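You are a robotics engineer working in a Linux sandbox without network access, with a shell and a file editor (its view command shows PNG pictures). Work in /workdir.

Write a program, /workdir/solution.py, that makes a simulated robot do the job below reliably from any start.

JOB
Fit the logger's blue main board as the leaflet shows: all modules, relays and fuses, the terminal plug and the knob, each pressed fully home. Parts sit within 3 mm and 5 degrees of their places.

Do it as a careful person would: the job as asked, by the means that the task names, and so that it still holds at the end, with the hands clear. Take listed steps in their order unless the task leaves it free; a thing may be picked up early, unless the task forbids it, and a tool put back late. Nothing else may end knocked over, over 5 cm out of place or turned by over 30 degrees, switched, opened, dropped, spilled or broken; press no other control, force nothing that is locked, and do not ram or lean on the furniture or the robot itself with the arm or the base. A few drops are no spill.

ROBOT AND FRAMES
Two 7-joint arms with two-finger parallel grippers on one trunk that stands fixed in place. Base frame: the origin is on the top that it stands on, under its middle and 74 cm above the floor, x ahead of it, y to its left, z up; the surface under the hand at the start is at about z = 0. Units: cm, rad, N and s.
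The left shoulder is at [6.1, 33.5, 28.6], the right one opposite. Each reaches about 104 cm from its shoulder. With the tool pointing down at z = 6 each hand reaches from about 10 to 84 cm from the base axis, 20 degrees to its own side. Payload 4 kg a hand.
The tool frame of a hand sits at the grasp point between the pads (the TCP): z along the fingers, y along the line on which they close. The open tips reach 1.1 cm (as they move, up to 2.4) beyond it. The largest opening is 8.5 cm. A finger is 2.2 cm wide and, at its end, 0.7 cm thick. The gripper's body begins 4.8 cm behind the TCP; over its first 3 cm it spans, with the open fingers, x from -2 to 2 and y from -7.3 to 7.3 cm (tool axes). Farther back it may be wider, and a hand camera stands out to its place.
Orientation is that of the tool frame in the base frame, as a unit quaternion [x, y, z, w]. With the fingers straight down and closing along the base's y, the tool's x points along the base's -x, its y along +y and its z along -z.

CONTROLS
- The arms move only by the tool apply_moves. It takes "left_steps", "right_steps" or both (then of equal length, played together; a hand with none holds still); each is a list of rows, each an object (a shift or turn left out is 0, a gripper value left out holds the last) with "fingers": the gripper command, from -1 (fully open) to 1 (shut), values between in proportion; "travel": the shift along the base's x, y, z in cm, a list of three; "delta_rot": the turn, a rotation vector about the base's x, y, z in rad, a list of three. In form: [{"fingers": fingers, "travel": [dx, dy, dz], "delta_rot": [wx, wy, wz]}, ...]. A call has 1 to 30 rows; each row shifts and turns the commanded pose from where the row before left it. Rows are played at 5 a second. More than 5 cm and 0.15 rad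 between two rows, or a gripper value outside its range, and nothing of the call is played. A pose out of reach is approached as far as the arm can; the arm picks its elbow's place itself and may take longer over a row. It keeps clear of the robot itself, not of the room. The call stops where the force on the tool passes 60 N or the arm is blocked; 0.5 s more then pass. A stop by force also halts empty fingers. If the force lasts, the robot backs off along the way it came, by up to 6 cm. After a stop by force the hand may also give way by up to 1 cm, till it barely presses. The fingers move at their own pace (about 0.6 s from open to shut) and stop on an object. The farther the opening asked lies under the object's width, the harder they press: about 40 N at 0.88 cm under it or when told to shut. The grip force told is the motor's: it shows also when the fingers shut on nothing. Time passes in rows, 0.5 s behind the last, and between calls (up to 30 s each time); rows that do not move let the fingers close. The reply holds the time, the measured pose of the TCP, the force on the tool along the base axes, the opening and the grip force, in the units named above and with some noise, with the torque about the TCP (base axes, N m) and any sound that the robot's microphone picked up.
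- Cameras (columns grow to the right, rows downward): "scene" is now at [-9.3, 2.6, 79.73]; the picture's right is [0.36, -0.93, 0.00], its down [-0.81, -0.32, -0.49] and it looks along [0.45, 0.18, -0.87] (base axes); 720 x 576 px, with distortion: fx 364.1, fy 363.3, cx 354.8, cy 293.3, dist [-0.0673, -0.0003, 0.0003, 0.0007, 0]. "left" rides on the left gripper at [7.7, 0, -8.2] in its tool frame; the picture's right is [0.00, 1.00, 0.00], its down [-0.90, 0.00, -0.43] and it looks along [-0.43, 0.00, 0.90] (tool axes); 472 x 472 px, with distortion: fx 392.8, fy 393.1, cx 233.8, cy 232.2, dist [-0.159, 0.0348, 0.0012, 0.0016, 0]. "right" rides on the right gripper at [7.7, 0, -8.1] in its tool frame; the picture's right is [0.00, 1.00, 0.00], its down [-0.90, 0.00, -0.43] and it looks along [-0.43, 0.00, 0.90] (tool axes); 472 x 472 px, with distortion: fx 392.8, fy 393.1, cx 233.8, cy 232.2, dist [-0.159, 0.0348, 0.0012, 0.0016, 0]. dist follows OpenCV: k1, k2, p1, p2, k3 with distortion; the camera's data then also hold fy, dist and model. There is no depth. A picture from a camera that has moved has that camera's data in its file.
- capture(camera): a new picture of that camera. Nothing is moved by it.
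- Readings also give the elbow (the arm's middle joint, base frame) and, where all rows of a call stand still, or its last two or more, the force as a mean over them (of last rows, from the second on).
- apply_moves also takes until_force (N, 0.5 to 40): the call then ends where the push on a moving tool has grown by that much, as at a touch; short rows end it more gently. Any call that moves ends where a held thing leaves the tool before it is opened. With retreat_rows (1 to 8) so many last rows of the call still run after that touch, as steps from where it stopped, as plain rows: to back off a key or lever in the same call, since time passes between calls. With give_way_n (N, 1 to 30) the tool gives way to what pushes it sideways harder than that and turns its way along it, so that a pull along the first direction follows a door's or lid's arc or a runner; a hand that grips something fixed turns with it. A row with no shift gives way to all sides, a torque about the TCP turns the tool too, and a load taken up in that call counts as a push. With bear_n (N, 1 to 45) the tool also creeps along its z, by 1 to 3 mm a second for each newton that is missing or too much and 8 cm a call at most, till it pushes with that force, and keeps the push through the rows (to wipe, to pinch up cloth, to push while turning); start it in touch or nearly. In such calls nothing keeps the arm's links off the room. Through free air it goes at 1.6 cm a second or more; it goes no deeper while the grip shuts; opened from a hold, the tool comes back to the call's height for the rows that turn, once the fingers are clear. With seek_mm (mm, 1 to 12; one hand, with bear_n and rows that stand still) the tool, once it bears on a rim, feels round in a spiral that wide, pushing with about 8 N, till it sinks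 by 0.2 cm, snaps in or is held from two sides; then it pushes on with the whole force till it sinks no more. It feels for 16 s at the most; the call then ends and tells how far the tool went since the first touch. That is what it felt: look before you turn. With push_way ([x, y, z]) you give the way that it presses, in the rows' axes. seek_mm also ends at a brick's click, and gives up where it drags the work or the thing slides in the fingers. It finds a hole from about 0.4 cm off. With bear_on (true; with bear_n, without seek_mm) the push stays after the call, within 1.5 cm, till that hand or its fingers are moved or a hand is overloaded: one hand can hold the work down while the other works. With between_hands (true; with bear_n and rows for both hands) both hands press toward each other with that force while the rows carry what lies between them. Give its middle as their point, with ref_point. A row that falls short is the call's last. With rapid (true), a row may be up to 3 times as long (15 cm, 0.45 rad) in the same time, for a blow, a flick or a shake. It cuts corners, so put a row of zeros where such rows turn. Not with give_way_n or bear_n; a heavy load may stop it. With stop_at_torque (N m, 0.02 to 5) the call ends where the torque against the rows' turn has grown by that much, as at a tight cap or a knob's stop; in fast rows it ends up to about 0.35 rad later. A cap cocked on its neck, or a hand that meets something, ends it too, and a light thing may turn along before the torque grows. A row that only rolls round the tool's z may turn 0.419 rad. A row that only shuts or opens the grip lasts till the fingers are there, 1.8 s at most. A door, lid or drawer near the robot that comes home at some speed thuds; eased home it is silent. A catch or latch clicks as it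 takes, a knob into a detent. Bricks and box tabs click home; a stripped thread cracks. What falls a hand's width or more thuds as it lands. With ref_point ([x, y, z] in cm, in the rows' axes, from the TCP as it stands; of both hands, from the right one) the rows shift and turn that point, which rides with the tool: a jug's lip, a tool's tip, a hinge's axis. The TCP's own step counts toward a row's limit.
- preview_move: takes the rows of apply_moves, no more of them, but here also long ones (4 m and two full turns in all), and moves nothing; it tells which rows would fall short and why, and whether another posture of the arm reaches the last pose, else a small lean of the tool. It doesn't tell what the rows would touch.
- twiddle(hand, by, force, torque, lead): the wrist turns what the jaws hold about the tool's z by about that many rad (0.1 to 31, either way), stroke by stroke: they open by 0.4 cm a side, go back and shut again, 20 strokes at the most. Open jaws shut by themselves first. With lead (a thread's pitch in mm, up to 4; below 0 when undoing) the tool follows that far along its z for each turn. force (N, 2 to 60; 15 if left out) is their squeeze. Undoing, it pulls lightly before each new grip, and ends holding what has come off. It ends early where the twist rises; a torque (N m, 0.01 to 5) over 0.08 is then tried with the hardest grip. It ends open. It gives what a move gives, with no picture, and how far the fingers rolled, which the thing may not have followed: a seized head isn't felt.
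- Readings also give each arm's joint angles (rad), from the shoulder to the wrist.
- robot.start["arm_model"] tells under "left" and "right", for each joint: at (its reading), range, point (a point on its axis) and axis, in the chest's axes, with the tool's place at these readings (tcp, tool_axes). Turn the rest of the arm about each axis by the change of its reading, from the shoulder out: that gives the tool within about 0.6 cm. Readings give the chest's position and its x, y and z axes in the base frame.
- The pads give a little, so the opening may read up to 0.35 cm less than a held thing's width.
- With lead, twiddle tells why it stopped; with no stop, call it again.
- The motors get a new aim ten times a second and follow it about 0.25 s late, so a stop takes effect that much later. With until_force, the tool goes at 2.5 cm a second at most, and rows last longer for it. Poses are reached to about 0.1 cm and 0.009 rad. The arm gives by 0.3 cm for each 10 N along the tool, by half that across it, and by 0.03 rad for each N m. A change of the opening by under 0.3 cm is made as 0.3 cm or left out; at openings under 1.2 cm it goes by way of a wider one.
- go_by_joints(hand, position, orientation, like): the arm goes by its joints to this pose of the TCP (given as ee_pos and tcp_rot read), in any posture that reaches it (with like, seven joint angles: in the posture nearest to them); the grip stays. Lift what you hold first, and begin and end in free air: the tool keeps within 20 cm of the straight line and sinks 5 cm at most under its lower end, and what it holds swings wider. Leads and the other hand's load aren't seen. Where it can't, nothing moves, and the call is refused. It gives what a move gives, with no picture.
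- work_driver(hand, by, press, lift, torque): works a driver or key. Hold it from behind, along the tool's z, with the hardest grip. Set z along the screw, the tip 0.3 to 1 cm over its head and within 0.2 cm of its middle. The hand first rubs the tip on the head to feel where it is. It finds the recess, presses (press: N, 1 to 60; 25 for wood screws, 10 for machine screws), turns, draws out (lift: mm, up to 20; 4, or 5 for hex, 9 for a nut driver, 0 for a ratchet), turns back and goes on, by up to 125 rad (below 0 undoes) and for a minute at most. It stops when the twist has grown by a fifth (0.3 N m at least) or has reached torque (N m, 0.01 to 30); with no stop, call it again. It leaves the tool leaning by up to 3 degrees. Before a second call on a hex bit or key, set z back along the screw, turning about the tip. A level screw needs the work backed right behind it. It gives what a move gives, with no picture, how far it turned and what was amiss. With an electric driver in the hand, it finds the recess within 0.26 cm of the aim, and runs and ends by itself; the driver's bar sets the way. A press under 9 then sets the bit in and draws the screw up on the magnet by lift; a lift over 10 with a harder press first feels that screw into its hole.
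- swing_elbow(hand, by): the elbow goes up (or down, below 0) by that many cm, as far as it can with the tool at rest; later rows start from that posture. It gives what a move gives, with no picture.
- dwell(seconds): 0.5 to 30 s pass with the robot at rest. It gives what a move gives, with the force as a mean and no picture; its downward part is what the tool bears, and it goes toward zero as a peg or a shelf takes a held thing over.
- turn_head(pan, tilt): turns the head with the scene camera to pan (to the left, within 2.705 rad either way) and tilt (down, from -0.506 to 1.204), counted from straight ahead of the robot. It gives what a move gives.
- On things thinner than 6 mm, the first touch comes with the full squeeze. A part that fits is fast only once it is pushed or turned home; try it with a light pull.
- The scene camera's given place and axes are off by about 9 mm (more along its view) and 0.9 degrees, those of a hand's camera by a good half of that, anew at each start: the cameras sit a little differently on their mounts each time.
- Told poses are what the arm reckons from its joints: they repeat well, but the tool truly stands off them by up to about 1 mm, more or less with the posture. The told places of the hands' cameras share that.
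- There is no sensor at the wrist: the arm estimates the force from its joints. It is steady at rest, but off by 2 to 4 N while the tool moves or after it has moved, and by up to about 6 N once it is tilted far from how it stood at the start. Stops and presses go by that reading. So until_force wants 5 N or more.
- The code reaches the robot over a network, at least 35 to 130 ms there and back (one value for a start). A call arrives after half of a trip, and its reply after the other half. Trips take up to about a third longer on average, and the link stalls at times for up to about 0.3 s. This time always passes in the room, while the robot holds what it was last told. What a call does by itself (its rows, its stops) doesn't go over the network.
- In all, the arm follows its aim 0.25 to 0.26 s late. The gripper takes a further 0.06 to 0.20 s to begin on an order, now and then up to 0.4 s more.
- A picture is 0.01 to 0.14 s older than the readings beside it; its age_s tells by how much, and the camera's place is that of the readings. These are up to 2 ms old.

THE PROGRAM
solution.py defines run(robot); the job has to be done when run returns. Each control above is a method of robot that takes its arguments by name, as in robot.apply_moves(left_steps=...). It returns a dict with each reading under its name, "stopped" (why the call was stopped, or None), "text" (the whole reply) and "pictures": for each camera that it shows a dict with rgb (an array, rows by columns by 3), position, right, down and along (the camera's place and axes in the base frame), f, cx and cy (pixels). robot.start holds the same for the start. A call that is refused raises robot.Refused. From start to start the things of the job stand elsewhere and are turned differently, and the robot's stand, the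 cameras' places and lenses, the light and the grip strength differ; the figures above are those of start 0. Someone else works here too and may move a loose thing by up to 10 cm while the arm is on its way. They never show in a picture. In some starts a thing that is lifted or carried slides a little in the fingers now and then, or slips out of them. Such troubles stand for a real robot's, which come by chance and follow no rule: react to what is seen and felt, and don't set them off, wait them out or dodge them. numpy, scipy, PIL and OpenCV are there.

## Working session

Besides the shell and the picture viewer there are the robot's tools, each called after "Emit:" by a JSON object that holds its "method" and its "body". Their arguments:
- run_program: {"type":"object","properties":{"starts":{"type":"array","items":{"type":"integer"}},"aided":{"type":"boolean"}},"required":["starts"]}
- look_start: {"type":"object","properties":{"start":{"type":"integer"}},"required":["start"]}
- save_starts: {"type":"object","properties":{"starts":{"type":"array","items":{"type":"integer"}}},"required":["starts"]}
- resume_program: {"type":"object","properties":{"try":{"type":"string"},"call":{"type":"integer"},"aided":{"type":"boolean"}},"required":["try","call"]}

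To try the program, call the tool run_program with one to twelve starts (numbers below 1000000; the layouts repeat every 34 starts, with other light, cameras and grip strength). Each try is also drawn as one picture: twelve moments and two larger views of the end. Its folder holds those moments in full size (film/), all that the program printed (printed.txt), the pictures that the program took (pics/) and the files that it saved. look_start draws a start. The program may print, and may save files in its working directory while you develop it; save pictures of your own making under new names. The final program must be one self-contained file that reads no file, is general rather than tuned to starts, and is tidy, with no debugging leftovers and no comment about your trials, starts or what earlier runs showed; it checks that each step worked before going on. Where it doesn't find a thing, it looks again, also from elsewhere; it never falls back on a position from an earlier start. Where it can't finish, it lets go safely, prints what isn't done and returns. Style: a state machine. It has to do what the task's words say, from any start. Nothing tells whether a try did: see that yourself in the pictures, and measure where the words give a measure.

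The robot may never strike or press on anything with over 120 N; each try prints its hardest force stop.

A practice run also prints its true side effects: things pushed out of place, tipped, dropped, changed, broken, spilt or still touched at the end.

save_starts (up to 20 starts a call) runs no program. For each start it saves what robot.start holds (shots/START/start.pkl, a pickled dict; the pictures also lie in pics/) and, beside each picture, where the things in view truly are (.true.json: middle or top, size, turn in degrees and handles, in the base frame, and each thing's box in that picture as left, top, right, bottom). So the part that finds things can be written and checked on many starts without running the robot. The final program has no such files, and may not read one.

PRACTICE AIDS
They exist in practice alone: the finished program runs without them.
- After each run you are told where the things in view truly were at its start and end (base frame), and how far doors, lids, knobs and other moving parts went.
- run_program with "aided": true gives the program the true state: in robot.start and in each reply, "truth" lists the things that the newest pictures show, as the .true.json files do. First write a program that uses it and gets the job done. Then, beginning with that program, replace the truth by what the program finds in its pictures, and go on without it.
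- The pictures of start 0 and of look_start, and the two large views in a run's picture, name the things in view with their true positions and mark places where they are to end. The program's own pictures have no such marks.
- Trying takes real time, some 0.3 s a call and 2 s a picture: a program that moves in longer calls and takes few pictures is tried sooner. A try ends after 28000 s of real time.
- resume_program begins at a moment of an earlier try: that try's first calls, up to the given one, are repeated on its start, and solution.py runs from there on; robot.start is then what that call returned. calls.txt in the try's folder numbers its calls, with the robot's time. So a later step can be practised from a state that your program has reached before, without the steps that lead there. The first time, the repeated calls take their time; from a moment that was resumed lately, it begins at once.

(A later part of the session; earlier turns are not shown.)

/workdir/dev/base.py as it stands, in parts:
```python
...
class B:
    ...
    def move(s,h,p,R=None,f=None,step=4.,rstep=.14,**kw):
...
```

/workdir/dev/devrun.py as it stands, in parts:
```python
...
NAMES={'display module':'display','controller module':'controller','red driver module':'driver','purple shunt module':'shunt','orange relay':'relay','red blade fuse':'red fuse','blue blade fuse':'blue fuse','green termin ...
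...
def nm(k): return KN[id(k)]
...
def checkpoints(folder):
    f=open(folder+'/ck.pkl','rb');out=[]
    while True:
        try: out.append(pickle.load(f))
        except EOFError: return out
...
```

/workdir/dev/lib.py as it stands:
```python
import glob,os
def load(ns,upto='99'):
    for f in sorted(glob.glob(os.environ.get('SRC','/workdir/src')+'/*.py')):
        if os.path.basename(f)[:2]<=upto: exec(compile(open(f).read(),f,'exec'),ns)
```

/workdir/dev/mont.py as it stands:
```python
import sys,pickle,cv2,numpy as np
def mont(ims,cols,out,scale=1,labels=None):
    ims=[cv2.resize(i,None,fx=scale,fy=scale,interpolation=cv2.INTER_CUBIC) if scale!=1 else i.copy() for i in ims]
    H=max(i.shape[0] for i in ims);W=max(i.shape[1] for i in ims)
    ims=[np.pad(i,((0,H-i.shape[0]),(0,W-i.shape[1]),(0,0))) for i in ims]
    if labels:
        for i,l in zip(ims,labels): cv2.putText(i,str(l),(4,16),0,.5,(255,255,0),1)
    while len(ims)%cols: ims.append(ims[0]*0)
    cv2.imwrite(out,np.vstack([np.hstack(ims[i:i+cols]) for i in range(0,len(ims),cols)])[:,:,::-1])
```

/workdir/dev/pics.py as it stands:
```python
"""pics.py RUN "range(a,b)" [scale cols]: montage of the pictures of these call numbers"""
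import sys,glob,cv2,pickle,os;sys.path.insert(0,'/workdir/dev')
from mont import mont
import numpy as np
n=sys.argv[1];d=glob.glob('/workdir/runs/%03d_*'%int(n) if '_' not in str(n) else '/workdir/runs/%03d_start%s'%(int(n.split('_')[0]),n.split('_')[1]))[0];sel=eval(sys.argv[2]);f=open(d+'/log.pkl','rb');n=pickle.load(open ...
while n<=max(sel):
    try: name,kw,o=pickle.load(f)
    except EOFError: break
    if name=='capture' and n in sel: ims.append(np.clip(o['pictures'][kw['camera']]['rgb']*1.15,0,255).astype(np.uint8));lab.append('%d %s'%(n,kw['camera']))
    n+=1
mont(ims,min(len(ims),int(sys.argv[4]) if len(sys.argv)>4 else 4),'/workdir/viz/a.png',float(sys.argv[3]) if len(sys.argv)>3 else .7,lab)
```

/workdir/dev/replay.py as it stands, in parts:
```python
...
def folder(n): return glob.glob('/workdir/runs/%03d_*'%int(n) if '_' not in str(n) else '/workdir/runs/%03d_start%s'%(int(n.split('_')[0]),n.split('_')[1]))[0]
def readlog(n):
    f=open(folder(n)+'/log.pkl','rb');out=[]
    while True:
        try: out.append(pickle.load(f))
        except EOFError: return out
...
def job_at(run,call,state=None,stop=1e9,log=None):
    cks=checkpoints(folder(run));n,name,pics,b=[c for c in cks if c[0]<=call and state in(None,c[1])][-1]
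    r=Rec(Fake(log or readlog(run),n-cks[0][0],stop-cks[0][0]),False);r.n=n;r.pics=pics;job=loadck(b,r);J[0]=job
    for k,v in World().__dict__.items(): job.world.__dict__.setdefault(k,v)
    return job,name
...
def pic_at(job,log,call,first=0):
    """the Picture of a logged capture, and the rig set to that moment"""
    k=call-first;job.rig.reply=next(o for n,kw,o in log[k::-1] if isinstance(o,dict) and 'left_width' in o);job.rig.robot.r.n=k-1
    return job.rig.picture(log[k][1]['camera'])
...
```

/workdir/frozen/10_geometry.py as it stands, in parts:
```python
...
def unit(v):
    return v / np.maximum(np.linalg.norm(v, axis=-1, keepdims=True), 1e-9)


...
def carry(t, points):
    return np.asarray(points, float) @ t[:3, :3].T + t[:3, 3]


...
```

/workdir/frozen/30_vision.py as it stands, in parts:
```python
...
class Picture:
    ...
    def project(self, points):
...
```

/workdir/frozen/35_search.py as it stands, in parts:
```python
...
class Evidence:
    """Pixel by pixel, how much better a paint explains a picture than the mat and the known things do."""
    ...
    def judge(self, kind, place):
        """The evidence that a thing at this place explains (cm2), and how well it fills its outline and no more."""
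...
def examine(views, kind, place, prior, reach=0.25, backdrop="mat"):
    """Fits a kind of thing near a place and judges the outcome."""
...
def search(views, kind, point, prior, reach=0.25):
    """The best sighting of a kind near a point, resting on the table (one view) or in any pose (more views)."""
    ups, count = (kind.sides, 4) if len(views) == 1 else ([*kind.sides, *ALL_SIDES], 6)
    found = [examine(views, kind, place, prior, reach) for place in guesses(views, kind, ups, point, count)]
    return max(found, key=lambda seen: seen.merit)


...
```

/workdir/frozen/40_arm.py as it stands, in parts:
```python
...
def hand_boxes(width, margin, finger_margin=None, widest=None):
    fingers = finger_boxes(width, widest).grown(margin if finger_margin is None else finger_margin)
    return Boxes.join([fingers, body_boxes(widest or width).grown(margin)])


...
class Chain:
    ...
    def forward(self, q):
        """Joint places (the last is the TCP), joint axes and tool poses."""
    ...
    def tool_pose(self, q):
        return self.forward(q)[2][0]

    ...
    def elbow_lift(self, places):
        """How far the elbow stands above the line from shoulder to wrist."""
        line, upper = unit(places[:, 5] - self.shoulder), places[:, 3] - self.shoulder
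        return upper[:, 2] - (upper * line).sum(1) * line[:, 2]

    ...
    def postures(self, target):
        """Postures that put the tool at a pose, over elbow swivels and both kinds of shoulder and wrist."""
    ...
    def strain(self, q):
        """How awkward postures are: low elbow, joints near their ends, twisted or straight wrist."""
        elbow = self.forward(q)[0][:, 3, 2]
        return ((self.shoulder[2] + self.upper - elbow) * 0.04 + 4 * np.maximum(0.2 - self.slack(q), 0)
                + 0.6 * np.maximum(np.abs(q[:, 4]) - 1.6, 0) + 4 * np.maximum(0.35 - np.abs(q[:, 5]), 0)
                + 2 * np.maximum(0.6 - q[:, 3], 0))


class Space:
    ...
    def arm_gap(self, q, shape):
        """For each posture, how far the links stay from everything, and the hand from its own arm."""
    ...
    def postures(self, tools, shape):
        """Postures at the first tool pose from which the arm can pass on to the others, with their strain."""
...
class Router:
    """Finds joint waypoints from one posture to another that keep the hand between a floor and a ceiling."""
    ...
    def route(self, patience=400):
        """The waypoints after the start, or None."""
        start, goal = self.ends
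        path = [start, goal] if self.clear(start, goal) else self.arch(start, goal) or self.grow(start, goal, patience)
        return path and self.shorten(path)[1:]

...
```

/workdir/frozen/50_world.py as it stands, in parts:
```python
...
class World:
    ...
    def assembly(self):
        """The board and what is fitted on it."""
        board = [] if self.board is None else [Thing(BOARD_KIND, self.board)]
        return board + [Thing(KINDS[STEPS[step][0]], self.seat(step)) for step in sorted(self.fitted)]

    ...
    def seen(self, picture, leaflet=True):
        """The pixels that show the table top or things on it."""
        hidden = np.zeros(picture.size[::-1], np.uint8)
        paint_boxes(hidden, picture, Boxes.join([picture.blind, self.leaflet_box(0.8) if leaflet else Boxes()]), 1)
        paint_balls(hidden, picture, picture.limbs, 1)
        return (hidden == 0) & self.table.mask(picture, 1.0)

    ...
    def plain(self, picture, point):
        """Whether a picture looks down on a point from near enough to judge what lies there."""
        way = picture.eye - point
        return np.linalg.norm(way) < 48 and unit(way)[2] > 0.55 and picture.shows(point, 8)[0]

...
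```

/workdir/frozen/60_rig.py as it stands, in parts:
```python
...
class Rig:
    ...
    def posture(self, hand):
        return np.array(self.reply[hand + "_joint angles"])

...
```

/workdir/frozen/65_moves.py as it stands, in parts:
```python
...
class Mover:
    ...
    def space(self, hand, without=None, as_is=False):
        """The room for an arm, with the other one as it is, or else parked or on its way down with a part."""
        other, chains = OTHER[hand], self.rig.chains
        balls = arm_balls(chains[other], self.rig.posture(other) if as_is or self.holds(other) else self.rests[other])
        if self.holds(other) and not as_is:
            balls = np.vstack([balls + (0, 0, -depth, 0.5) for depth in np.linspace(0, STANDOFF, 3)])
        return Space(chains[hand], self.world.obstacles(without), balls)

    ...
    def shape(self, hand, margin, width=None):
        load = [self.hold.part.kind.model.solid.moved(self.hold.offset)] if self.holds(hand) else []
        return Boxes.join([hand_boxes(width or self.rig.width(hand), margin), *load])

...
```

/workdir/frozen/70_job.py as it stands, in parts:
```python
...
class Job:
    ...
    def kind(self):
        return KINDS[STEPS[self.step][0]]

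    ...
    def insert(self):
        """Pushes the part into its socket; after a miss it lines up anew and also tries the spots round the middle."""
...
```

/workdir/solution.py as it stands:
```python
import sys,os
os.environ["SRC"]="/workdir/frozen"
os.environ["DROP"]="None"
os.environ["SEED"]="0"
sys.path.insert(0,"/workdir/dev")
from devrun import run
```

```bash
cd /workdir; export OMP_NUM_THREADS=1 OPENBLAS_NUM_THREADS=1; python3 dev/pics.py 23_5 "[565,596,599,603,810,813]" 1 3; cat src/40_arm.py
```

```text
# ---------------------------------------------------------------------------- arms and routes

HANDS = ("left", "right")
OTHER = {"left": "right", "right": "left"}
FULL_OPENING = 8.5
JOINT_MARGIN = 0.07
SWIVELS = np.linspace(-1.38, 1.38, 13)
RANDOM = np.random.default_rng(0)


def tip_reach(width):
    """How far the finger tips stand beyond the TCP at this opening."""
    return np.sqrt(5.715 ** 2 - (width / 2 - 0.6) ** 2) - 3.3


def finger_boxes(width, widest=None):
    """Pads and their backs in the tool frame; with widest, all that they sweep up to that opening."""
    inner, outer = width / 2, (widest or width) / 2
    tip, root = tip_reach(width), tip_reach(2 * outer) - 3.75
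    return Boxes.of([(-x, x, side * (inner + y0), side * (outer + y1), root, tip - short)
                     for x, y0, y1, short in ((1.1, 0, 0.65, 0), (0.75, 0.65, 1.25, 0.65))
                     for side in (-1, 1)])


def body_boxes(width):
    """The rest of the gripper with its cameras, in the tool frame."""
    half, root = width / 2, tip_reach(width) - 3.75
    knuckle = 6.2 + 0.17 * width
    return Boxes.of([(-1.45, 1.45, side * (half - 0.1), side * (half + 1.6), -5.0, root) for side in (-1, 1)]
                    + [(-1.4, 1.4, -half - 3.4, half + 3.4, -5.0, root - 0.6),
                       (-2.0, 2.0, -knuckle, knuckle, -9.6, -4.8),
                       (-3.8, 3.8, -3.8, 3.8, -17.0, -9.8),
                       (-5.7, -3.0, -1.6, 1.6, -12.2, -8.1),
                       (5.6, 10.0, -1.6, 1.6, -12.0, -8.0),
                       (3.0, 7.6, -4.7, 4.7, -17.2, -13.6)])


def hand_boxes(width, margin, finger_margin=None, widest=None):
    fingers = finger_boxes(width, widest).grown(margin if finger_margin is None else finger_margin)
    return Boxes.join([fingers, body_boxes(widest or width).grown(margin)])


def ball_chain(a, b, radius, count):
    return [(*(np.add(a, np.subtract(b, a) * k)), radius) for k in np.linspace(0, 1, count)]


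MAST = Boxes.join([drum("black", 0, 0, 10.2, 0, 4.2)[1],
                   Boxes.of([(-3.5, 3.5, -3.5, 3.5, 0, 9), (-11.4, 8.4, -2.9, 2.9, 7.6, 10.9)]),
                   Boxes.of([(-2.1, 2.1, -2.1, 2.1, z, z + 11) for z in range(0, 66, 11)])
                   .moved(pose(turn(EY * -0.253), (0, 0, 10)))])
HEAD = (-14, 0, 80, 9.0)

# Balls that cover an arm: (joint, next joint, share of the way between them, radius).
LIMBS = np.array([(1, 3, 0.0, 6.2)] + [(1, 3, k, 5.2) for k in np.linspace(0.14, 0.86, 6)]
                 + [(3, 5, 0.0, 6.4)] + [(3, 5, k, 4.6) for k in np.linspace(0.17, 0.83, 5)]
                 + [(5, 7, 0.0, 5.2), (5, 7, 0.16, 4.8), (5, 7, 0.3, 4.2), (5, 7, 0.42, 4.0)])
UPPER_ARM, WRIST = slice(0, 5), slice(12, None)


class Chain:
    """Kinematics of one arm; all methods work on many postures at once."""

    def __init__(self, model, chest):
        points = np.vstack([model["point"], model["tcp"]]) + chest
        axes, tool = np.array(model["axis"]), np.array(model["tool_axes"]).T
        for i, angle in enumerate(model["at"]):
            back = turn(-unit(axes[i]) * angle)
            points[i + 1:] = (points[i + 1:] - points[i]) @ back.T + points[i]
            axes[i + 1:], tool = axes[i + 1:] @ back.T, back @ tool
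        self.points, self.axes, self.tool = points, np.round(axes), np.round(tool)
        self.low, self.high = np.array(model["range"]).T
        self.shoulder = np.r_[points[0, :2], points[1, 2]]
        self.upper, self.fore, self.hand = np.diff(points[[1, 3, 5, 7], 2])
        self.column = np.array(ball_chain(self.shoulder * (1, 1, 0), self.shoulder - 7 * EZ, 4.9, 8))

    def forward(self, q):
        """Joint places (the last is the TCP), joint axes and tool poses."""
        q = np.atleast_2d(q)
        rotation = np.tile(np.eye(3), (len(q), 1, 1))
        places, axes = np.empty((len(q), 8, 3)), np.empty((len(q), 7, 3))
        places[:, 0] = self.points[0]
        for i, axis in enumerate(self.axes):
            k, angle = np.cross(np.eye(3), axis), q[:, i, None, None]
            axes[:, i] = rotation @ axis
            rotation = rotation @ (np.eye(3) + np.sin(angle) * k + (1 - np.cos(angle)) * (k @ k))
            places[:, i + 1] = places[:, i] + rotation @ (self.points[i + 1] - self.points[i])
        tools = np.tile(np.eye(4), (len(q), 1, 1))
        tools[:, :3, :3], tools[:, :3, 3] = rotation @ self.tool, places[:, 7]
        return places, axes, tools

    def tool_pose(self, q):
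        return self.forward(q)[2][0]

    def balls(self, places):
        a, b = places[:, LIMBS[:, 0].astype(int)], places[:, LIMBS[:, 1].astype(int)]
        return a + (b - a) * LIMBS[:, 2:3]

    def elbow_lift(self, places):
        """How far the elbow stands above the line from shoulder to wrist."""
        line, upper = unit(places[:, 5] - self.shoulder), places[:, 3] - self.shoulder
        return upper[:, 2] - (upper * line).sum(1) * line[:, 2]

    def slack(self, q):
        return np.minimum(q - self.low, self.high - q).min(-1) - JOINT_MARGIN

    def refine(self, q, target, rounds=3):
        """Moves postures onto tool poses by the least change; tells which of them arrive."""
        q = np.array(q, float, ndmin=2)
        for left in range(rounds, -1, -1):
            places, axes, tools = self.forward(q)
            swing = turn_vector(target[..., :3, :3] @ tools[:, :3, :3].transpose(0, 2, 1))
            error = np.hstack([target[..., :3, 3] - places[:, 7], 30 * swing])
            if left:
                rows = np.concatenate([np.cross(axes, places[:, 7:] - places[:, :7]), 30 * axes], 2)
                square = rows.transpose(0, 2, 1) @ rows + np.eye(6)
                q += (rows @ np.linalg.solve(square, error[:, :, None]))[:, :, 0]
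        return q, (np.linalg.norm(error, axis=1) < 0.1) & (self.slack(q) > 0)

    def postures(self, target):
        """Postures that put the tool at a pose, over elbow swivels and both kinds of shoulder and wrist."""
        wrist = target[:3, 3] - target[:3, 2] * self.hand - self.shoulder
        span = np.linalg.norm(wrist)
        bend = np.arccos(np.clip((span ** 2 - self.upper ** 2 - self.fore ** 2)
                                 / (2 * self.upper * self.fore), -1, 1))
        if not 0.25 < bend < self.high[3] - JOINT_MARGIN:
            return np.empty((0, 7))
        line = wrist / span
        along = (self.upper ** 2 - self.fore ** 2 + span ** 2) / (2 * span)
        up = unit(EZ - line * line[2])
        circle = np.outer(np.cos(SWIVELS), up) + np.outer(np.sin(SWIVELS), np.cross(line, up))
        elbow = line * along + np.sqrt(self.upper ** 2 - along ** 2) * circle
        upper, fore = unit(elbow), unit(wrist - elbow)
        hinge = unit(np.cross(upper, fore))
        shoulder_turn = np.stack([np.cross(hinge, upper), hinge, upper], 2)
        wrist_turn = np.stack([np.cross(hinge, fore), hinge, fore], 1) @ target[:3, :3] @ self.tool.T

        def angles(m, sign):
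            return np.c_[np.arctan2(sign * m[:, 1, 2], sign * m[:, 0, 2]),
                         sign * np.arccos(np.clip(m[:, 2, 2], -1, 1)),
                         np.arctan2(sign * m[:, 2, 1], -sign * m[:, 2, 0])]

        q = np.vstack([np.c_[angles(shoulder_turn, a), np.full(len(SWIVELS), bend), angles(wrist_turn, b)]
                       for a in (1, -1) for b in (1, -1)]) * self.axes.sum(1)
        q, arrived = self.refine(q, target)
        return q[arrived]

    def strain(self, q):
        """How awkward postures are: low elbow, joints near their ends, twisted or straight wrist."""
        elbow = self.forward(q)[0][:, 3, 2]
        return ((self.shoulder[2] + self.upper - elbow) * 0.04 + 4 * np.maximum(0.2 - self.slack(q), 0)
                + 0.6 * np.maximum(np.abs(q[:, 4]) - 1.6, 0) + 4 * np.maximum(0.35 - np.abs(q[:, 5]), 0)
                + 2 * np.maximum(0.6 - q[:, 3], 0))


class Space:
    """What one arm has to keep clear of: boxes for the room, balls for the rest of the robot."""

    ARM_MARGIN, BODY_MARGIN = 1.2, 0.8

    def __init__(self, chain, boxes, balls):
        self.chain, self.boxes = chain, boxes
        self.balls = np.vstack([balls, HEAD])
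        self.large = boxes[boxes.corners()[:, :, 2].max(1) > 6]

    def hand_gap(self, tools, shape, enough=1.0):
        """For each tool pose, how far boxes in the tool frame stay from everything (at most enough)."""
        tools = np.reshape(tools, (-1, 4, 4))
        rotations, origins = tools[:, :3, :3], tools[:, :3, 3]
        gap = self.boxes.clearance(tools, shape, enough)
        balls = np.vstack([self.balls, self.chain.column])
        local = (balls[:, :3] - origins[:, None]) @ rotations
        which, ball = np.nonzero(np.linalg.norm(local + 8 * EZ, axis=2) < 16 + balls[:, 3])
        if len(which):
            np.minimum.at(gap, which, shape.distance(local[which, ball]).min(1) - balls[ball, 3] - self.BODY_MARGIN)
        return gap

    def arm_gap(self, q, shape):
        """For each posture, how far the links stay from everything, and the hand from its own arm."""
        places, _, tools = self.chain.forward(q)
        middles, radii = self.chain.balls(places), LIMBS[:, 3]
        moving = middles[:, 2:]
        room = np.minimum(self.large.distance(moving.reshape(-1, 3)).min(1, initial=np.inf).reshape(len(places), -1),
                          moving[:, :, 2] - 3)
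        gaps = [room - radii[2:] - self.ARM_MARGIN]
        for mine, size, theirs, other in ((middles, radii, self.balls[None, :, :3], self.balls[:, 3]),
                                          (middles[:, WRIST], radii[WRIST], self.chain.column[None, :, :3], 4.9),
                                          (middles[:, WRIST], radii[WRIST], middles[:, UPPER_ARM], radii[UPPER_ARM])):
            square = ((mine ** 2).sum(2)[:, :, None] + (theirs ** 2).sum(2)[:, None]
                      - 2 * mine @ theirs.transpose(0, 2, 1))
            gaps.append((np.sqrt(np.abs(square)) - other).min(2) - size - self.ARM_MARGIN)
        local = (middles[:, UPPER_ARM] - places[:, 7:]) @ tools[:, :3, :3]
        gaps.append(shape.distance(local.reshape(-1, 3)).min(1).reshape(len(places), -1)
                    - radii[UPPER_ARM] - self.BODY_MARGIN)
        return np.hstack(gaps).min(1)

    def gap(self, q, shape):
        """For each posture, the least gap of hand and links (at most 1)."""
        return np.minimum(self.arm_gap(q, shape) + 0.7, self.hand_gap(self.chain.forward(q)[2], shape))

    def postures(self, tools, shape):
        """Postures at the first tool pose from which the arm can pass on to the others, with their strain."""
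        first = self.chain.postures(tools[0])
        q, cost = first, np.zeros(len(first))
        for index, tool in enumerate(tools):
            if not len(q):
                break
            good = np.ones(len(q), bool)
            if index:
                after, good = self.chain.refine(q, tool)
                q, good = after, good & (np.abs(after - q).max(1) < 0.7)
            gap = self.arm_gap(q, shape)
            good &= gap > 0
            cost = np.maximum(cost, self.chain.strain(q) + 0.3 * np.maximum(3 - gap, 0))
            first, q, cost = first[good], q[good], cost[good]
        return first, cost


def between(a, b, step):
    count = int(np.ceil(np.abs(b - a).max() / step)) + 1
    return np.linspace(a, b, max(count, 2))


class Router:
    """Finds joint waypoints from one posture to another that keep the hand between a floor and a ceiling."""

    ROOM = 0.8

    def __init__(self, space, shape, start, goal, floor, ceiling=np.inf):
        self.space, self.chain, self.shape, self.floor, self.ceiling = space, space.chain, shape, floor, ceiling
        self.ends = np.array([start, goal])
        self.wanting = np.maximum(self.ROOM + 0.1 - space.gap(self.ends, shape), 0)
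        self.end_heights = shape.bottoms(self.chain.forward(self.ends)[2])

    def passable(self, q):
        """Postures need height and room all round, but near either end no more than that end has."""
        away = np.abs(q[:, None] - self.ends).max(2)
        needed = self.ROOM - (self.wanting * (1.3 - away / (0.2 + 0.1 * self.wanting)).clip(0, 1)).max(1)
        floor = np.minimum(self.floor, (self.end_heights - 1 + 5 * away).min(1))
        places, _, tools = self.chain.forward(q)
        heights, upright = self.shape.bottoms(tools), (self.chain.elbow_lift(places) > 1) | (away.min(1) < 0.3)
        return (self.space.gap(q, self.shape) > needed) & (floor < heights) & (heights < self.ceiling) & upright

    def clear(self, a, b):
        line = between(a, b, 0.03)[1:]
        return self.passable(line[len(line) // 2 % 6::6]).all() and self.passable(line).all() \
            if len(line) > 6 else self.passable(line).all()

    def route(self, patience=400):
        """The waypoints after the start, or None."""
        start, goal = self.ends
        path = [start, goal] if self.clear(start, goal) else self.arch(start, goal) or self.grow(start, goal, patience)
        return path and self.shorten(path)[1:]

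    def arch(self, start, goal):
        """Lets the tool travel straight, rising on the way only as far as it has to."""
        line = between(start, goal, 0.2)
        line = np.linspace(start, goal, max(len(line), 7))
        share = np.linspace(0, 1, len(line))[:, None]
        tools = self.chain.forward(line)[2]
        straight = tools[0, :3, 3] + share * (tools[-1, :3, 3] - tools[0, :3, 3])
        for height in (0, 2, 5, 10, 20, 32):
            tools[:, :3, 3] = straight + height * EZ * np.minimum(4 * np.minimum(share, 1 - share), 1)
            q, arrived = self.chain.refine(line, tools, 6)
            path = [start, *q[1:-1][arrived[1:-1]], goal]
            if self.passable(np.array(path[1:])).all() and all(self.clear(*leg) for leg in zip(path, path[1:])):
                return path
        return None

    def grow(self, start, goal, patience):
        """Two random trees that grow toward each other."""
        trees = [([start], [None]), ([goal], [None])]
        for round_ in range(patience):
            spread = 0.3 + 1.2 * round_ / patience
            aim = start + RANDOM.random(7) * (goal - start) + RANDOM.normal(0, spread, 7)
            aim = np.clip(aim, self.chain.low + 2 * JOINT_MARGIN, self.chain.high - 2 * JOINT_MARGIN)
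            tip = self.extend(trees[round_ % 2], aim, 0.6)
            if tip is not None:
                other = self.extend(trees[1 - round_ % 2], tip, np.inf)
                if other is not None and np.allclose(tip, other):
                    return self.branch(trees[0])[::-1] + self.branch(trees[1])[1:]
        return None

    def extend(self, tree, aim, longest):
        nodes, parents = tree
        nearest = int(np.linalg.norm(np.array(nodes) - aim, axis=1).argmin())
        way = aim - nodes[nearest]
        line = between(nodes[nearest], nodes[nearest] + way * min(1, longest / max(np.abs(way).max(), 1e-9)), 0.04)[1:]
        done = 0
        while done < len(line):
            good = np.logical_and.accumulate(self.passable(line[done:done + 16]))
            done += good.sum()
            if not good.all():
                break
        if done < min(3, len(line)):
            return None
        nodes.append(line[done - 1])
        parents.append(nearest)
        return nodes[-1]

    @staticmethod
    def branch(tree):
        nodes, parents = tree
        index, out = len(nodes) - 1, []
        while index is not None:
            out.append(nodes[index])
            index = parents[index]
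        return out

    def shorten(self, path):
        out, at = [path[0]], 0
        while at < len(path) - 1:
            at = next((k for k in range(len(path) - 1, at + 1, -1) if self.clear(path[at], path[k])), at + 1)
            out.append(path[at])
        return out


def arm_balls(chain, q):
    """Balls that cover a whole arm with its hand."""
    places, _, tools = chain.forward(q)
    return np.vstack([np.c_[chain.balls(places)[0], LIMBS[:, 3]], chain.column,
                      [(*carry(tools[0], (2, 0, -10)), 10.5), (*carry(tools[0], (0, 0, -2)), 7.0)]])


def parked(space):
    """A posture high up and out of the other arm's way, or None."""
    chain = space.chain
    q = np.array([(swing, lean, 0, bend, 0, 1.5, 0) for swing in np.linspace(-1.2, 1.2, 13)
                  for lean in (0.12, 0.3) for bend in (0.5, 0.8)])
    tools, shape = chain.forward(q)[2], hand_boxes(FULL_OPENING, 3.0)
    outward = (tools[:, 1, 3] - chain.shoulder[1]) * np.sign(chain.shoulder[1])
    cost = np.abs(outward - 25) + 30 * q[:, 1] - 5 * q[:, 3] + 10 * np.maximum(2 - space.arm_gap(q, shape), 0)
    good = space.gap(q, shape) > 0.7
    return q[good][cost[good].argmin()] if good.any() else None
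```

View /workdir/viz/a.png

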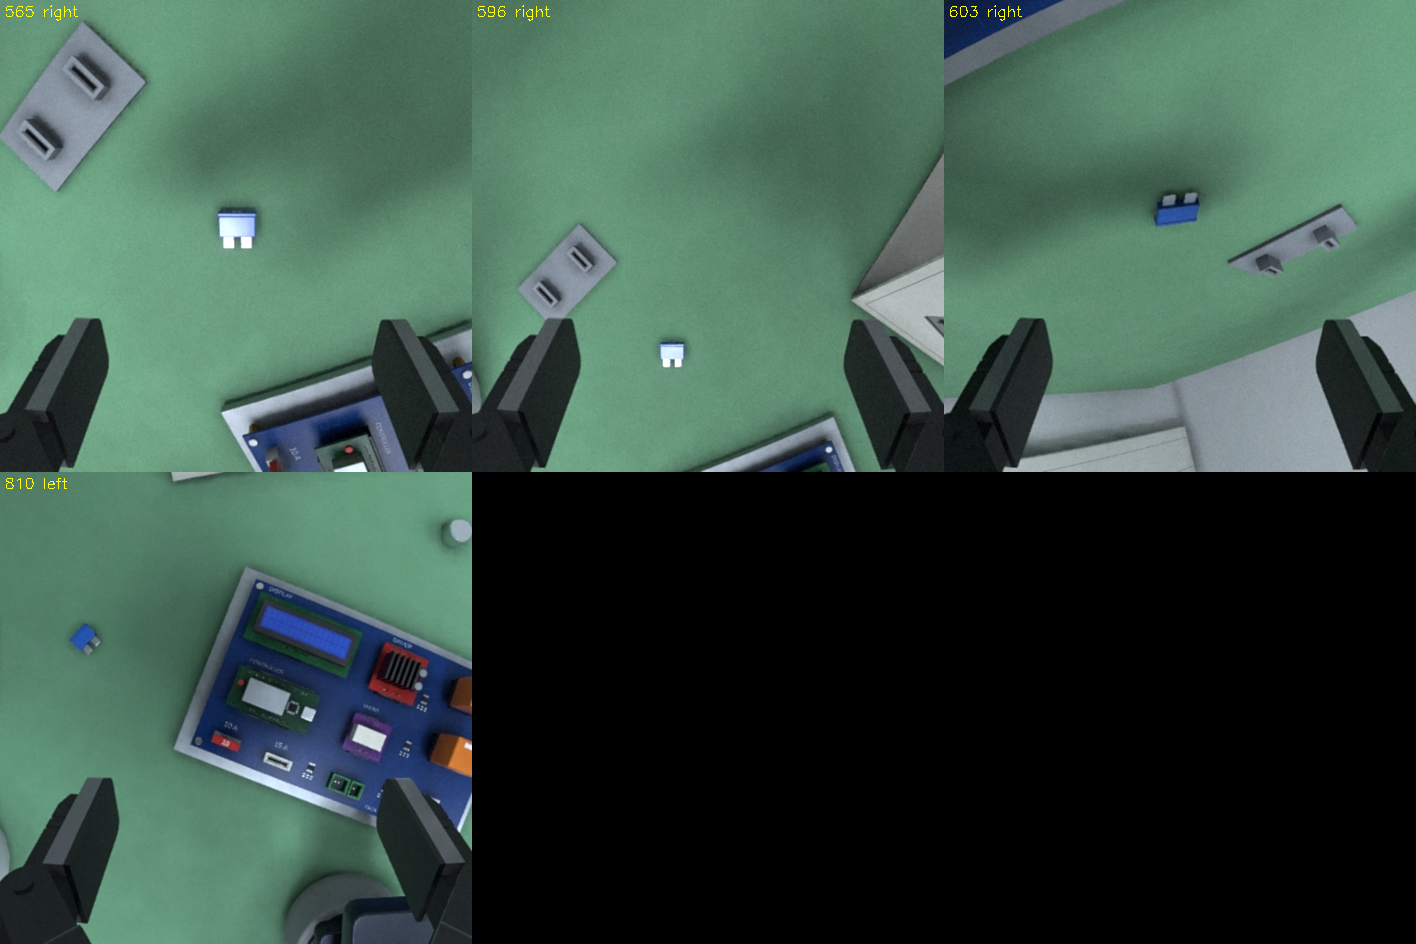

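```bash
cd /workdir; export OMP_NUM_THREADS=1 OPENBLAS_NUM_THREADS=1
cat > /tmp/t6.py <<'E'
import sys;sys.path.insert(0,'/workdir/dev')
from replay import *
np.set_printoptions(precision=2,suppress=True,linewidth=200)
for run,calls in (('23_5',(585,624)),('22_1',(219,))):
    log=readlog(run)
    for c in calls:
        n,kw,o=log[c];h=kw['hand']
        prev=next(o for n,k,o in log[c-1::-1] if isinstance(o,dict) and 'left_width' in o)
        print(run,c,n,h,'\n from',np.array(prev[h+'_joint angles']),'\n like',np.array(kw['like']),'\n got ',np.array(o[h+'_joint angles']),np.array(o[h+'_ee_pos'])-kw['position'],o['text'][:300])
log=readlog('23_5');job,_=job_at('23_5',562,'inspect',log=log)
p=pic_at(job,log,565);w=job.world;th=job.part
bare=Evidence(p,w.seen(p),w.assembly());s=examine([bare],th.kind,th.place,ON_TABLE);print(sg(s),bare.judge(th.kind,s.place))
px=p.project(carry(s.place,[[x,0.2,z] for z in (.3,.8,1.2,1.6) for x in (-.46,.46)])).round().astype(int);print(p.rgb[px[:,1],px[:,0]],p.gain,unit(p.eye-th.middle))
p=pic_at(job,log,596);px=p.project(carry(s.place,[[x,0.2,z] for z in (.3,.8,1.2,1.6) for x in (-.46,.46)])).round().astype(int);print(p.rgb[px[:,1],px[:,0]],unit(p.eye-th.middle))
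job,_=job_at('23_5',485,'approach',log=log);m=job.mover;h=job.move.hand
print(job.rig.posture(h),job.move.postures[0],job.rig.posture(OTHER[h]),m.rests)
sp=m.space(h);print(sp.gap(np.array([job.rig.posture(h),job.move.postures[0]]),m.shape(h,.2,2.8)),sp.arm_gap(np.array([job.move.postures[0]]),m.shape(h,.2,2.8)),sp.chain.forward(job.move.postures[0])[0])
E
python3 /tmp/t6.py
```

```text
23_5 585 go_by_joints right 
 from [ 1.22  0.22 -1.32  2.33  0.73  0.74  0.9 ] 
 like [ 0.85 -0.57 -1.27  1.41  0.33  0.49  0.12] 
 got  [ 0.9  -0.39 -1.5   1.41  0.89  0.63 -0.27] [0.   0.03 0.03] time: 1146.5
left_ee_pos: [52.56, 52.61, 66.15]
left_tcp_rot: [0.917, 0.186, 0.345, -0.07]
left_contact_force: [-1.0, 1.2, 0.2]
left_moment: [0.0, -0.11, -0.16]
left_width: 8.52
left_grip_force: 0.1
left_joint angles: [-0.389, 0.122, 0.016, 0.798, -0.003, 1.501, 0.002]
left_elbow: [10.52, 35.4, 70.2
23_5 624 go_by_joints right 
 from [-2.68 -0.58  2.1   1.62 -0.54  1.1  -1.52] 
 like [-2.64 -0.87  1.76  1.11 -0.94  1.3  -1.28] 
 got  [-2.58 -0.75  2.04  1.11 -1.18  1.45 -1.21] [-0.01  0.05  0.07] time: 1229.4
left_ee_pos: [52.58, 52.6, 66.17]
left_tcp_rot: [0.917, 0.187, 0.345, -0.071]
left_contact_force: [0.1, 0.0, 0.1]
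left_moment: [0.06, 0.01, 0.05]
left_width: 8.52
left_grip_force: 0.0
left_joint angles: [-0.372, 0.124, 0.035, 0.792, -0.005, 1.506, 0.003]
left_elbow: [10.73, 35.41, 70.3]
22_1 219 go_by_joints right 
 from [-2.18  0.42  2.59  1.38  0.82  1.56  0.4 ] 
 like [-2.39  0.72  2.18  1.23  1.3   1.04  0.18] 
 got  [-2.25  0.55  1.96  1.23  1.61  1.29  0.13] [ 0.02  0.05 -0.04] time: 485.3
left_ee_pos: [51.83, 52.17, 79.76]
left_tcp_rot: [0.855, 0.172, 0.479, -0.097]
left_contact_force: [-1.9, -0.3, 2.2]
left_moment: [-0.04, 0.18, 0.03]
left_width: 8.51
left_grip_force: 0.0
left_joint angles: [-0.386, 0.12, 0.024, 0.499, -0.01, 1.503, 0.005]
left_elbow: [10.51, 35.39, 70.4
g0.7 q-0.02 s0.58 n95 sc0.23 Verdict(gain=np.float64(0.6756137106403797), quality=np.float64(-0.015610815249477605), in_view=np.float64(1.0))
[[155.71 175.12 143.83]
 [163.61 182.64 153.23]
 [284.34 273.96 239.72]
 [284.34 273.96 239.72]
 [191.82 205.2  230.32]
 [235.83 249.25 239.72]
 [183.92 199.83 225.62]
 [226.8  239.58 239.72]] [1.13 1.07 0.94] [0.25 0.16 0.95]
[[142.   165.06 136.73]
 [155.47 175.53 146.94]
 [309.72 296.42 260.2 ]
 [302.37 294.09 259.18]
 [228.92 239.46 256.12]
 [230.15 241.79 257.14]
 [228.92 241.79 255.1 ]
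 [232.59 246.43 259.18]] [0.28 0.16 0.95]
[ 1.27  0.95  0.23  1.41 -0.8   1.28 -0.67] [-2.07 -1.44  2.69  0.55 -0.22  1.96  2.36] [-0.38  0.12  0.02  0.8  -0.01  1.5   0.01] {'left': array([-0.4 ,  0.12,  0.  ,  0.8 ,  0.  ,  1.5 ,  0.  ]), 'right': array([-0.6 ,  0.12,  0.  ,  0.8 ,  0.  ,  1.5 ,  0.  ])}
[1.   0.48] [6.89] [[[  6.01 -33.    15.74]
  [  5.54 -32.74  28.57]
  [ 15.05 -14.15  31.23]
  [ 24.6    4.38  34.17]
  [ 29.01  23.45  26.97]
  [ 31.51  33.03  23.19]
  [ 19.27  25.72  14.41]
  [  8.89  19.5    6.96]]]
```

```bash
cd /workdir; export OMP_NUM_THREADS=1 OPENBLAS_NUM_THREADS=1
cat > /tmp/t7.py <<'E'
import sys;sys.path.insert(0,'/workdir/dev')
from replay import *
np.set_printoptions(precision=2,suppress=True,linewidth=200)
log=readlog('23_5')
job,_=job_at('23_5',485,'approach',log=log);m=job.mover;h=job.move.hand;g=job.move.postures[0]
sp=m.space(h,as_is=True);ch=sp.chain;print(ch.low,ch.high,'lift',ch.elbow_lift(ch.forward(g)[0]))
job.rig.reply=dict(job.rig.reply);job.rig.reply[h+'_width']=2.8
for k in range(3):
    t=time.time();R=Router(sp,m.shape(h,.2),job.rig.posture(h),g,9);r=R.route();print(r and np.array(r),time.time()-t)
    t=time.time();R=Router(sp,m.shape(h,.2),m.rests[h],g,9);r=R.route();print('from rest',r and np.array(r),time.time()-t)
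q=ch.postures(ch.tool_pose(g));print(np.c_[q,ch.strain(q),sp.arm_gap(q,m.shape(h,.2))][sp.arm_gap(q,m.shape(h,.2))>0])
for run,c in (('23_5',585),('23_5',624),('22_1',219)):
    log=readlog(run);n,kw,o=log[c];job,_=job_at(run,c,log=log);h=kw['hand'];sp=job.mover.space(h);q=np.array([kw['like'],o[h+'_joint angles']]);print(sp.arm_gap(q,hand_boxes(8.5,0)),sp.chain.forward(q)[0][:,[3,5,7]].reshape(2,-1))
E
python3 /tmp/t7.py
```

```text
[-3.05 -2.2  -3.05  0.03 -3.05 -2.04 -3.05] [3.05 2.2  3.05 2.53 3.05 2.04 3.05] lift [8.71]
None 1.6583094596862793
from rest [[-2.22 -0.25  1.99  0.31 -0.63  0.91  0.68]
 [-2.08 -0.8   2.37  0.92 -0.24  1.85  1.85]
 [-2.28 -0.84  2.58  0.88 -0.13  1.93  2.18]
 [-2.07 -1.44  2.69  0.55 -0.22  1.96  2.36]] 1.1706769466400146
None 1.3836750984191895
from rest None 1.4235069751739502
None 1.3910057544708252
from rest None 1.0558669567108154
[[ 1.1   1.46 -0.46  0.52 -0.23  1.96  2.32  2.37  6.89]
 [ 1.07  1.49 -0.69  0.52 -0.04  1.95  2.25  2.39  6.89]
 [ 1.03  1.53 -0.92  0.51  0.15  1.95  2.18  2.47  6.89]
 [ 1.01  1.57 -1.14  0.51  0.35  1.96  2.11  2.6   6.89]
 [ 1.1   1.46 -0.46  0.52  2.91 -1.96 -0.82  3.16  6.88]
 [ 1.01  1.57 -1.14  0.51 -2.79 -1.96 -1.03  3.32  6.88]
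 [-2.07 -1.44  2.69  0.55 -0.22  1.96  2.36  2.31  6.89]
 [-2.12 -1.47  2.46  0.55 -0.03  1.94  2.28  2.29  6.89]
 [-2.15 -1.52  2.23  0.56  0.17  1.94  2.2   2.34  6.89]
 [-2.18 -1.56  2.01  0.56  0.36  1.96  2.13  2.46  6.89]
 [-2.07 -1.44  2.69  0.55  2.92 -1.96 -0.79  3.11  6.88]
 [-2.15 -1.51  2.23  0.56 -2.98 -1.94 -0.94  3.25  6.88]
 [-2.18 -1.56  2.01  0.56 -2.79 -1.96 -1.02  3.17  6.88]]
[10.92 10.93] [[ -8.63 -51.18  63.6  -28.1  -28.14  72.5  -37.31   1.4   71.87]
 [ -3.49 -46.84  67.18 -28.19 -28.13  72.51 -37.3    1.44  71.89]]
[9.58 9.53] [[ 33.2  -16.49  56.16  31.59  14.44  61.59   2.38  20.44  69.88]
 [ 29.24 -16.82  59.74  31.62  14.48  61.7    2.4   20.51  69.94]]
[10.13 10.14] [[-15.45 -51.1   59.99 -28.32 -29.28  78.63 -10.2  -12.95  97.68]
 [ -9.15 -49.47  64.26 -28.45 -29.23  78.64 -10.29 -12.97  97.71]]
```

```bash
cd /workdir; export OMP_NUM_THREADS=1 OPENBLAS_NUM_THREADS=1; cat dev/devrun.py; cat dev/res.sh
```

```text
"""dev wrapper: logs states, records replies (log.pkl), checkpoints; replay offline with dev/replay.py"""
import sys,os,pickle,time,io,traceback,re,json
sys.path.insert(0,'/workdir/dev')
import lib;lib.load(globals())
np.set_printoptions(precision=2,suppress=True,linewidth=220)
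NAMES={'display module':'display','controller module':'controller','red driver module':'driver','purple shunt module':'shunt','orange relay':'relay','red blade fuse':'red fuse','blue blade fuse':'blue fuse','green terminal plug':'plug','silver knob':'knob','fuse stand':'stand','blue main board':'board','logger leaflet':'leaflet'}
KN={id(v):k for k,v in KINDS.items()};KN[id(BOARD_KIND)]='board'
def nm(k): return KN[id(k)]
def pp(P): return '(%.2f %.2f %.2f y%.1f t%.1f)'%(*P[:3,3],np.degrees(heading(P[:3,0])),np.degrees(np.arccos(np.clip(P[2,2],-1,1))))
class Rec:
    """wraps the robot"""
    def __init__(s,r,keep=True):
        s.r=r;s.start=r.start;s.Refused=r.Refused;s.n=0;s.pics=0;s.t=r.start.get('time',0);s.truth={};s.f=open('log.pkl','wb') if keep else None;s.put(('start',{},r.start));s.real=0
    def put(s,x):
        if s.f: pickle.dump(x,s.f);s.f.flush()
    def __getattr__(s,name):
        def f(**kw):
            s.n+=1;t0=time.time()
            try: o=getattr(s.r,name)(**kw)
            except s.Refused as e: s.put((name,kw,str(e)));raise
            finally: s.real+=time.time()-t0
            o=dict(o);s.put((name,kw,o));s.t=o.get('time',s.t);s.pics=s.n if name=='capture' else s.pics
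            if o.get('stopped'): print('     #%d %s STOP %s'%(s.n,name,o['stopped'].replace('the force on the tool changed by as much as was asked','FORCE').replace("; the commanded pose now lies on the row's line, as far along as the tool got",'')[:200]))
            if o.get('heard'): print('     #%d heard %s'%(s.n,o['heard']))
            if name=='capture' and o.get('truth'): s.truth=o['truth']
            return o
        return f
class P(pickle.Pickler):
    def persistent_id(s,o):
        if isinstance(o,Kind): return nm(o)
        if isinstance(o,Rec): return 'robot'
        if isinstance(o,Picture):
            if not hasattr(o,'file'):
                o.file=os.path.abspath('kept_%d.pkl'%rec().n);pickle.dump({k:v.astype(np.float16) if k in('rgb','smooth') else v for k,v in o.__dict__.items()},open(o.file,'wb'))
            return o.file
def loadck(b,robot):
    class U(pickle.Unpickler):
        def persistent_load(s,k):
            if k.endswith('.pkl'):
                p=Picture.__new__(Picture);p.__dict__={a:v.astype(np.float32) if a in('rgb','smooth') else v for a,v in pickle.load(open(k,'rb')).items()};return p
            return robot if k=='robot' else BOARD_KIND if k=='board' else KINDS[k]
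    return U(io.BytesIO(b)).load()
def after(cls,name,fn):
    old=getattr(cls,name) if cls else globals()[name]
    def new(*a,**k):
        r=old(*a,**k);fn(r,*a,**k);return r
    if cls: setattr(cls,name,new)
    else: globals()[name]=new
J=[None]
def rec(): return J[0].rig.robot
def tru(kind,place):
    c=carry(place,kind.model.middle);T=[t for t in rec().truth if NAMES.get(t['name'])==nm(kind)]
    if not T: return ''
    t=min(T,key=lambda t:np.linalg.norm(t['centre']-c));return ' TRUE d%s y%.0f t%.0f'%(c-t['centre'],t['yaw'],t['tilt'])
exec(open('/workdir/dev/hooks.py').read())
STATES=['survey','calibrate','take_stock','next_step','find','inspect','plan','pick','carry','set_down','insert','press','verify','recover','final_check','finish']
STATES+=[n for n in EXTRA_STATES if hasattr(Job,n)]
CK=[]
def wrap(name):
    old=getattr(Job,name)
    def new(s):
        r=s.rig.robot;J[0]=s
        print('[%s] step %s #%d pic %d t %.0f real %.0f (robot %.0f)'%(name,s.step,r.n,r.pics,r.t,time.time()-T0,r.real),flush=True)
        if r.f:
            tb=s.world.table
            if tb is not None: pics=tb.__dict__.pop('pictures',None)
            b=io.BytesIO();P(b).dump(s)
            if tb is not None and pics: tb.pictures=pics
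            pickle.dump((r.n,name,r.pics,b.getvalue()),open('ck.pkl','ab'))
        try: return old(s)
        except Setback as e: print('  !! SETBACK in %s step %s #%d: %s'%(name,s.step,r.n,str(e)[:200]));SB.append((s.step,name,str(e)[:50]));raise
    new.__name__=name;setattr(Job,name,new)
SB=[]
for n in STATES: wrap(n)
T0=time.time()
job_run=run
SO=[None]
def summary(r):
    sys.stdout.close();sys.stdout=SO[0];print(*[l[:150] for l in open('log.txt').read().split('\n')[-3:] if l[:1] not in ' ['],end='')
    print('SUMMARY calls %d pics %d t %.0f real %.0f (robot %.0f) fitted %d setbacks %s'%(r.n,r.pics,r.t,time.time()-T0,r.real,len(J[0].world.fitted),' '.join('%s:%s:%s x%d;'%(a,b,c[-16:],SB.count((a,b,c))) for a,b,c in list(dict.fromkeys(SB))[:12])))
def run(robot):
    global T0;T0=time.time();SB.clear()
    r=Rec(robot);SO[0]=sys.stdout;sys.stdout=open('log.txt','w')
    try: job_run(r)
    except Exception: traceback.print_exc(file=sys.stdout)
    summary(r)
def checkpoints(folder):
    f=open(folder+'/ck.pkl','rb');out=[]
    while True:
        try: out.append(pickle.load(f))
        except EOFError: return out
def resume(robot,folder,call,state=None,edit=None):
    n,name,pics,b=[c for c in checkpoints(folder) if c[0]==call and state in(None,c[1])][0]
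    r=Rec(robot);r.n=n;r.pics=pics;job=loadck(b,r);J[0]=job
    SO[0]=sys.stdout;sys.stdout=open('log.txt','w')
    if edit: edit(job)
    job.survey=getattr(job,name) if name!='survey' else job.survey
    try: job.run()
    except Exception: traceback.print_exc(file=sys.stdout)
    summary(r)
def attach(robot,folder,call,state=None):
    n,name,pics,b=[c for c in checkpoints('/workdir/runs/'+folder) if c[0]==call and state in(None,c[1])][0]
    r=Rec(robot);r.n=n;r.pics=pics;job=loadck(b,r);J[0]=job
    return job,name
def true_of(name,near=None):
    T=[t for t in rec().truth if NAMES.get(t['name'])==name]
    return None if not T else T[0] if near is None else min(T,key=lambda t:np.linalg.norm(t['centre']-near))
#!/bin/sh
# res.sh RUNFOLDER CALL STATE ["python edit lines"]
rm -rf /workdir/frozen; cp -r /workdir/src /workdir/frozen
cat > /workdir/solution.py <<X
import sys,os;sys.path.insert(0,'/workdir/dev');os.environ['SRC']='/workdir/frozen'
from devrun import *
import devrun
def edit(job):
    for k,v in World().__dict__.items(): job.world.__dict__.setdefault(k,v)
    $4
def run(robot):
    devrun.T0=time.time();resume(robot,'/workdir/runs/$1',$2,'$3',edit)
X
```

```bash
cd /workdir; export OMP_NUM_THREADS=1 OPENBLAS_NUM_THREADS=1
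cat > /tmp/t8.py <<'E'
"""re-observation statistics: true things vs. wrong kinds put on them"""
import sys;sys.path.insert(0,'/workdir/dev')
from replay import *
import devrun
np.set_printoptions(precision=2,suppress=True,linewidth=200)
R=[];W=[]
for run in sys.argv[1:]:
    log=readlog(run);cks=checkpoints(folder(run))
    for a,b in zip(cks,cks[1:]):
        if a[1] not in('inspect','find','approach'): continue
        for c in range(a[0]+1,b[0]+1):
            if log[c][0]!='capture' or log[c][1]['camera']=='scene': continue
            job,_=job_at(run,a[0],a[1],log=log);w=job.world;p=pic_at(job,log,c);T=log[c][2]['truth'];bare=Evidence(p,w.seen(p),w.assembly())
            for th in w.loose:
                if th.where!='table' or not w.plain(p,th.middle) or bare.judge(th.kind,th.place).in_view<=.95: continue
                d=min([np.linalg.norm(t['centre']-th.middle) for t in T if NAMES.get(t['name'])==nm(th.kind)],default=99)
                s=examine([bare],th.kind,th.place,ON_TABLE);R.append((nm(th.kind),d<.6,s.quality,s.fit.support,s.score,run,c))
                if d<.6 and nm(th.kind)!='knob' and th.kind.model.radius<2.5 and c%2:
                    s=search([bare],KINDS['knob'],th.middle,ON_TABLE);W.append((nm(th.kind),s.quality,s.fit.support,s.score))
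for k in KINDS:
    a=np.array([r[2:5] for r in R if r[0]==k and r[1]])
    if len(a): print(k,len(a),'min',a.min(0),'p5',np.percentile(a,5,axis=0),'med',np.median(a,0))
print('low true',[(r[0],np.round(r[2:5],2).tolist(),*r[5:]) for r in R if r[1] and r[4]<.45])
print('false',[(r[0],np.round(r[2:5],2).tolist(),*r[5:]) for r in R if not r[1]])
for k in KINDS:
    a=np.array([r[1:] for r in W if r[0]==k])
    if len(a): print('knob on',k,len(a),'max',a.max(0),'med',np.median(a,0))
E
time python3 /tmp/t8.py 23_5 23_1 22_31 21_12 2>&1 | fold -w 220
```

```text
display 11 min [0.56 0.55 0.56] p5 [0.57 0.56 0.58] med [0.67 0.73 0.71]
controller 12 min [0.18 0.32 0.3 ] p5 [0.23 0.45 0.37] med [0.55 0.73 0.64]
driver 9 min [0.39 0.42 0.41] p5 [0.42 0.49 0.48] med [0.75 0.8  0.79]
shunt 12 min [0.79 0.71 0.77] p5 [0.81 0.71 0.78] med [0.91 0.84 0.85]
relay 39 min [0.35 0.48 0.41] p5 [0.52 0.52 0.55] med [0.85 0.66 0.76]
red fuse 20 min [0.58 0.69 0.63] p5 [0.73 0.77 0.75] med [0.94 0.87 0.9 ]
blue fuse 33 min [-0.02  0.27  0.23] p5 [0.39 0.69 0.5 ] med [0.96 0.91 0.93]
plug 30 min [-0.4   0.18 -0.15] p5 [0.09 0.29 0.31] med [0.86 0.6  0.74]
knob 31 min [0.41 0.29 0.45] p5 [0.44 0.38 0.49] med [0.64 0.55 0.55]
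stand 14 min [0.78 0.63 0.76] p5 [0.78 0.66 0.79] med [0.96 0.83 0.86]
low true [('relay', [0.35, 0.48, 0.41], '23_5', 260), ('blue fuse', [0.37, 0.27, 0.32], '23_5', 540), ('blue fuse', [-0.02, 0.58, 0.23], '23_5', 565), ('plug', [0.08, 0.6, 0.33], '23_5', 863), ('controller', [0.28, 0.32,
 0.3], '23_1', 180), ('driver', [0.39, 0.42, 0.41], '23_1', 215), ('plug', [0.14, 0.56, 0.35], '22_31', 166), ('plug', [0.09, 0.55, 0.32], '22_31', 326), ('controller', [0.18, 0.7, 0.43], '21_12', 150), ('plug', [-0.4, 0
.5, -0.15], '21_12', 193), ('plug', [0.11, 0.49, 0.3], '21_12', 598)]
false [('knob', [0.14, 0.41, 0.28], '23_5', 572), ('knob', [0.77, 0.5, 0.63], '23_5', 596), ('knob', [0.09, 0.4, 0.25], '23_5', 598), ('knob', [0.78, 0.46, 0.62], '23_5', 613), ('knob', [0.09, 0.24, 0.17], '23_5', 653), 
('knob', [0.05, 0.25, 0.15], '23_5', 732), ('knob', [-0.05, 0.19, 0.07], '23_5', 810), ('plug', [-1.0, 0.02, -0.75], '23_1', 611)]
knob on shunt 10 max [0.21 0.5  0.35] med [-0.04  0.38  0.16]
knob on red fuse 11 max [0.17 0.53 0.34] med [0.09 0.37 0.24]
knob on blue fuse 14 max [0.79 0.67 0.7 ] med [0.28 0.37 0.35]
knob on plug 11 max [0.13 0.61 0.21] med [-0.07  0.28  0.1 ]
real	0m38.535s
user	0m32.670s
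sys	0m5.473s
```

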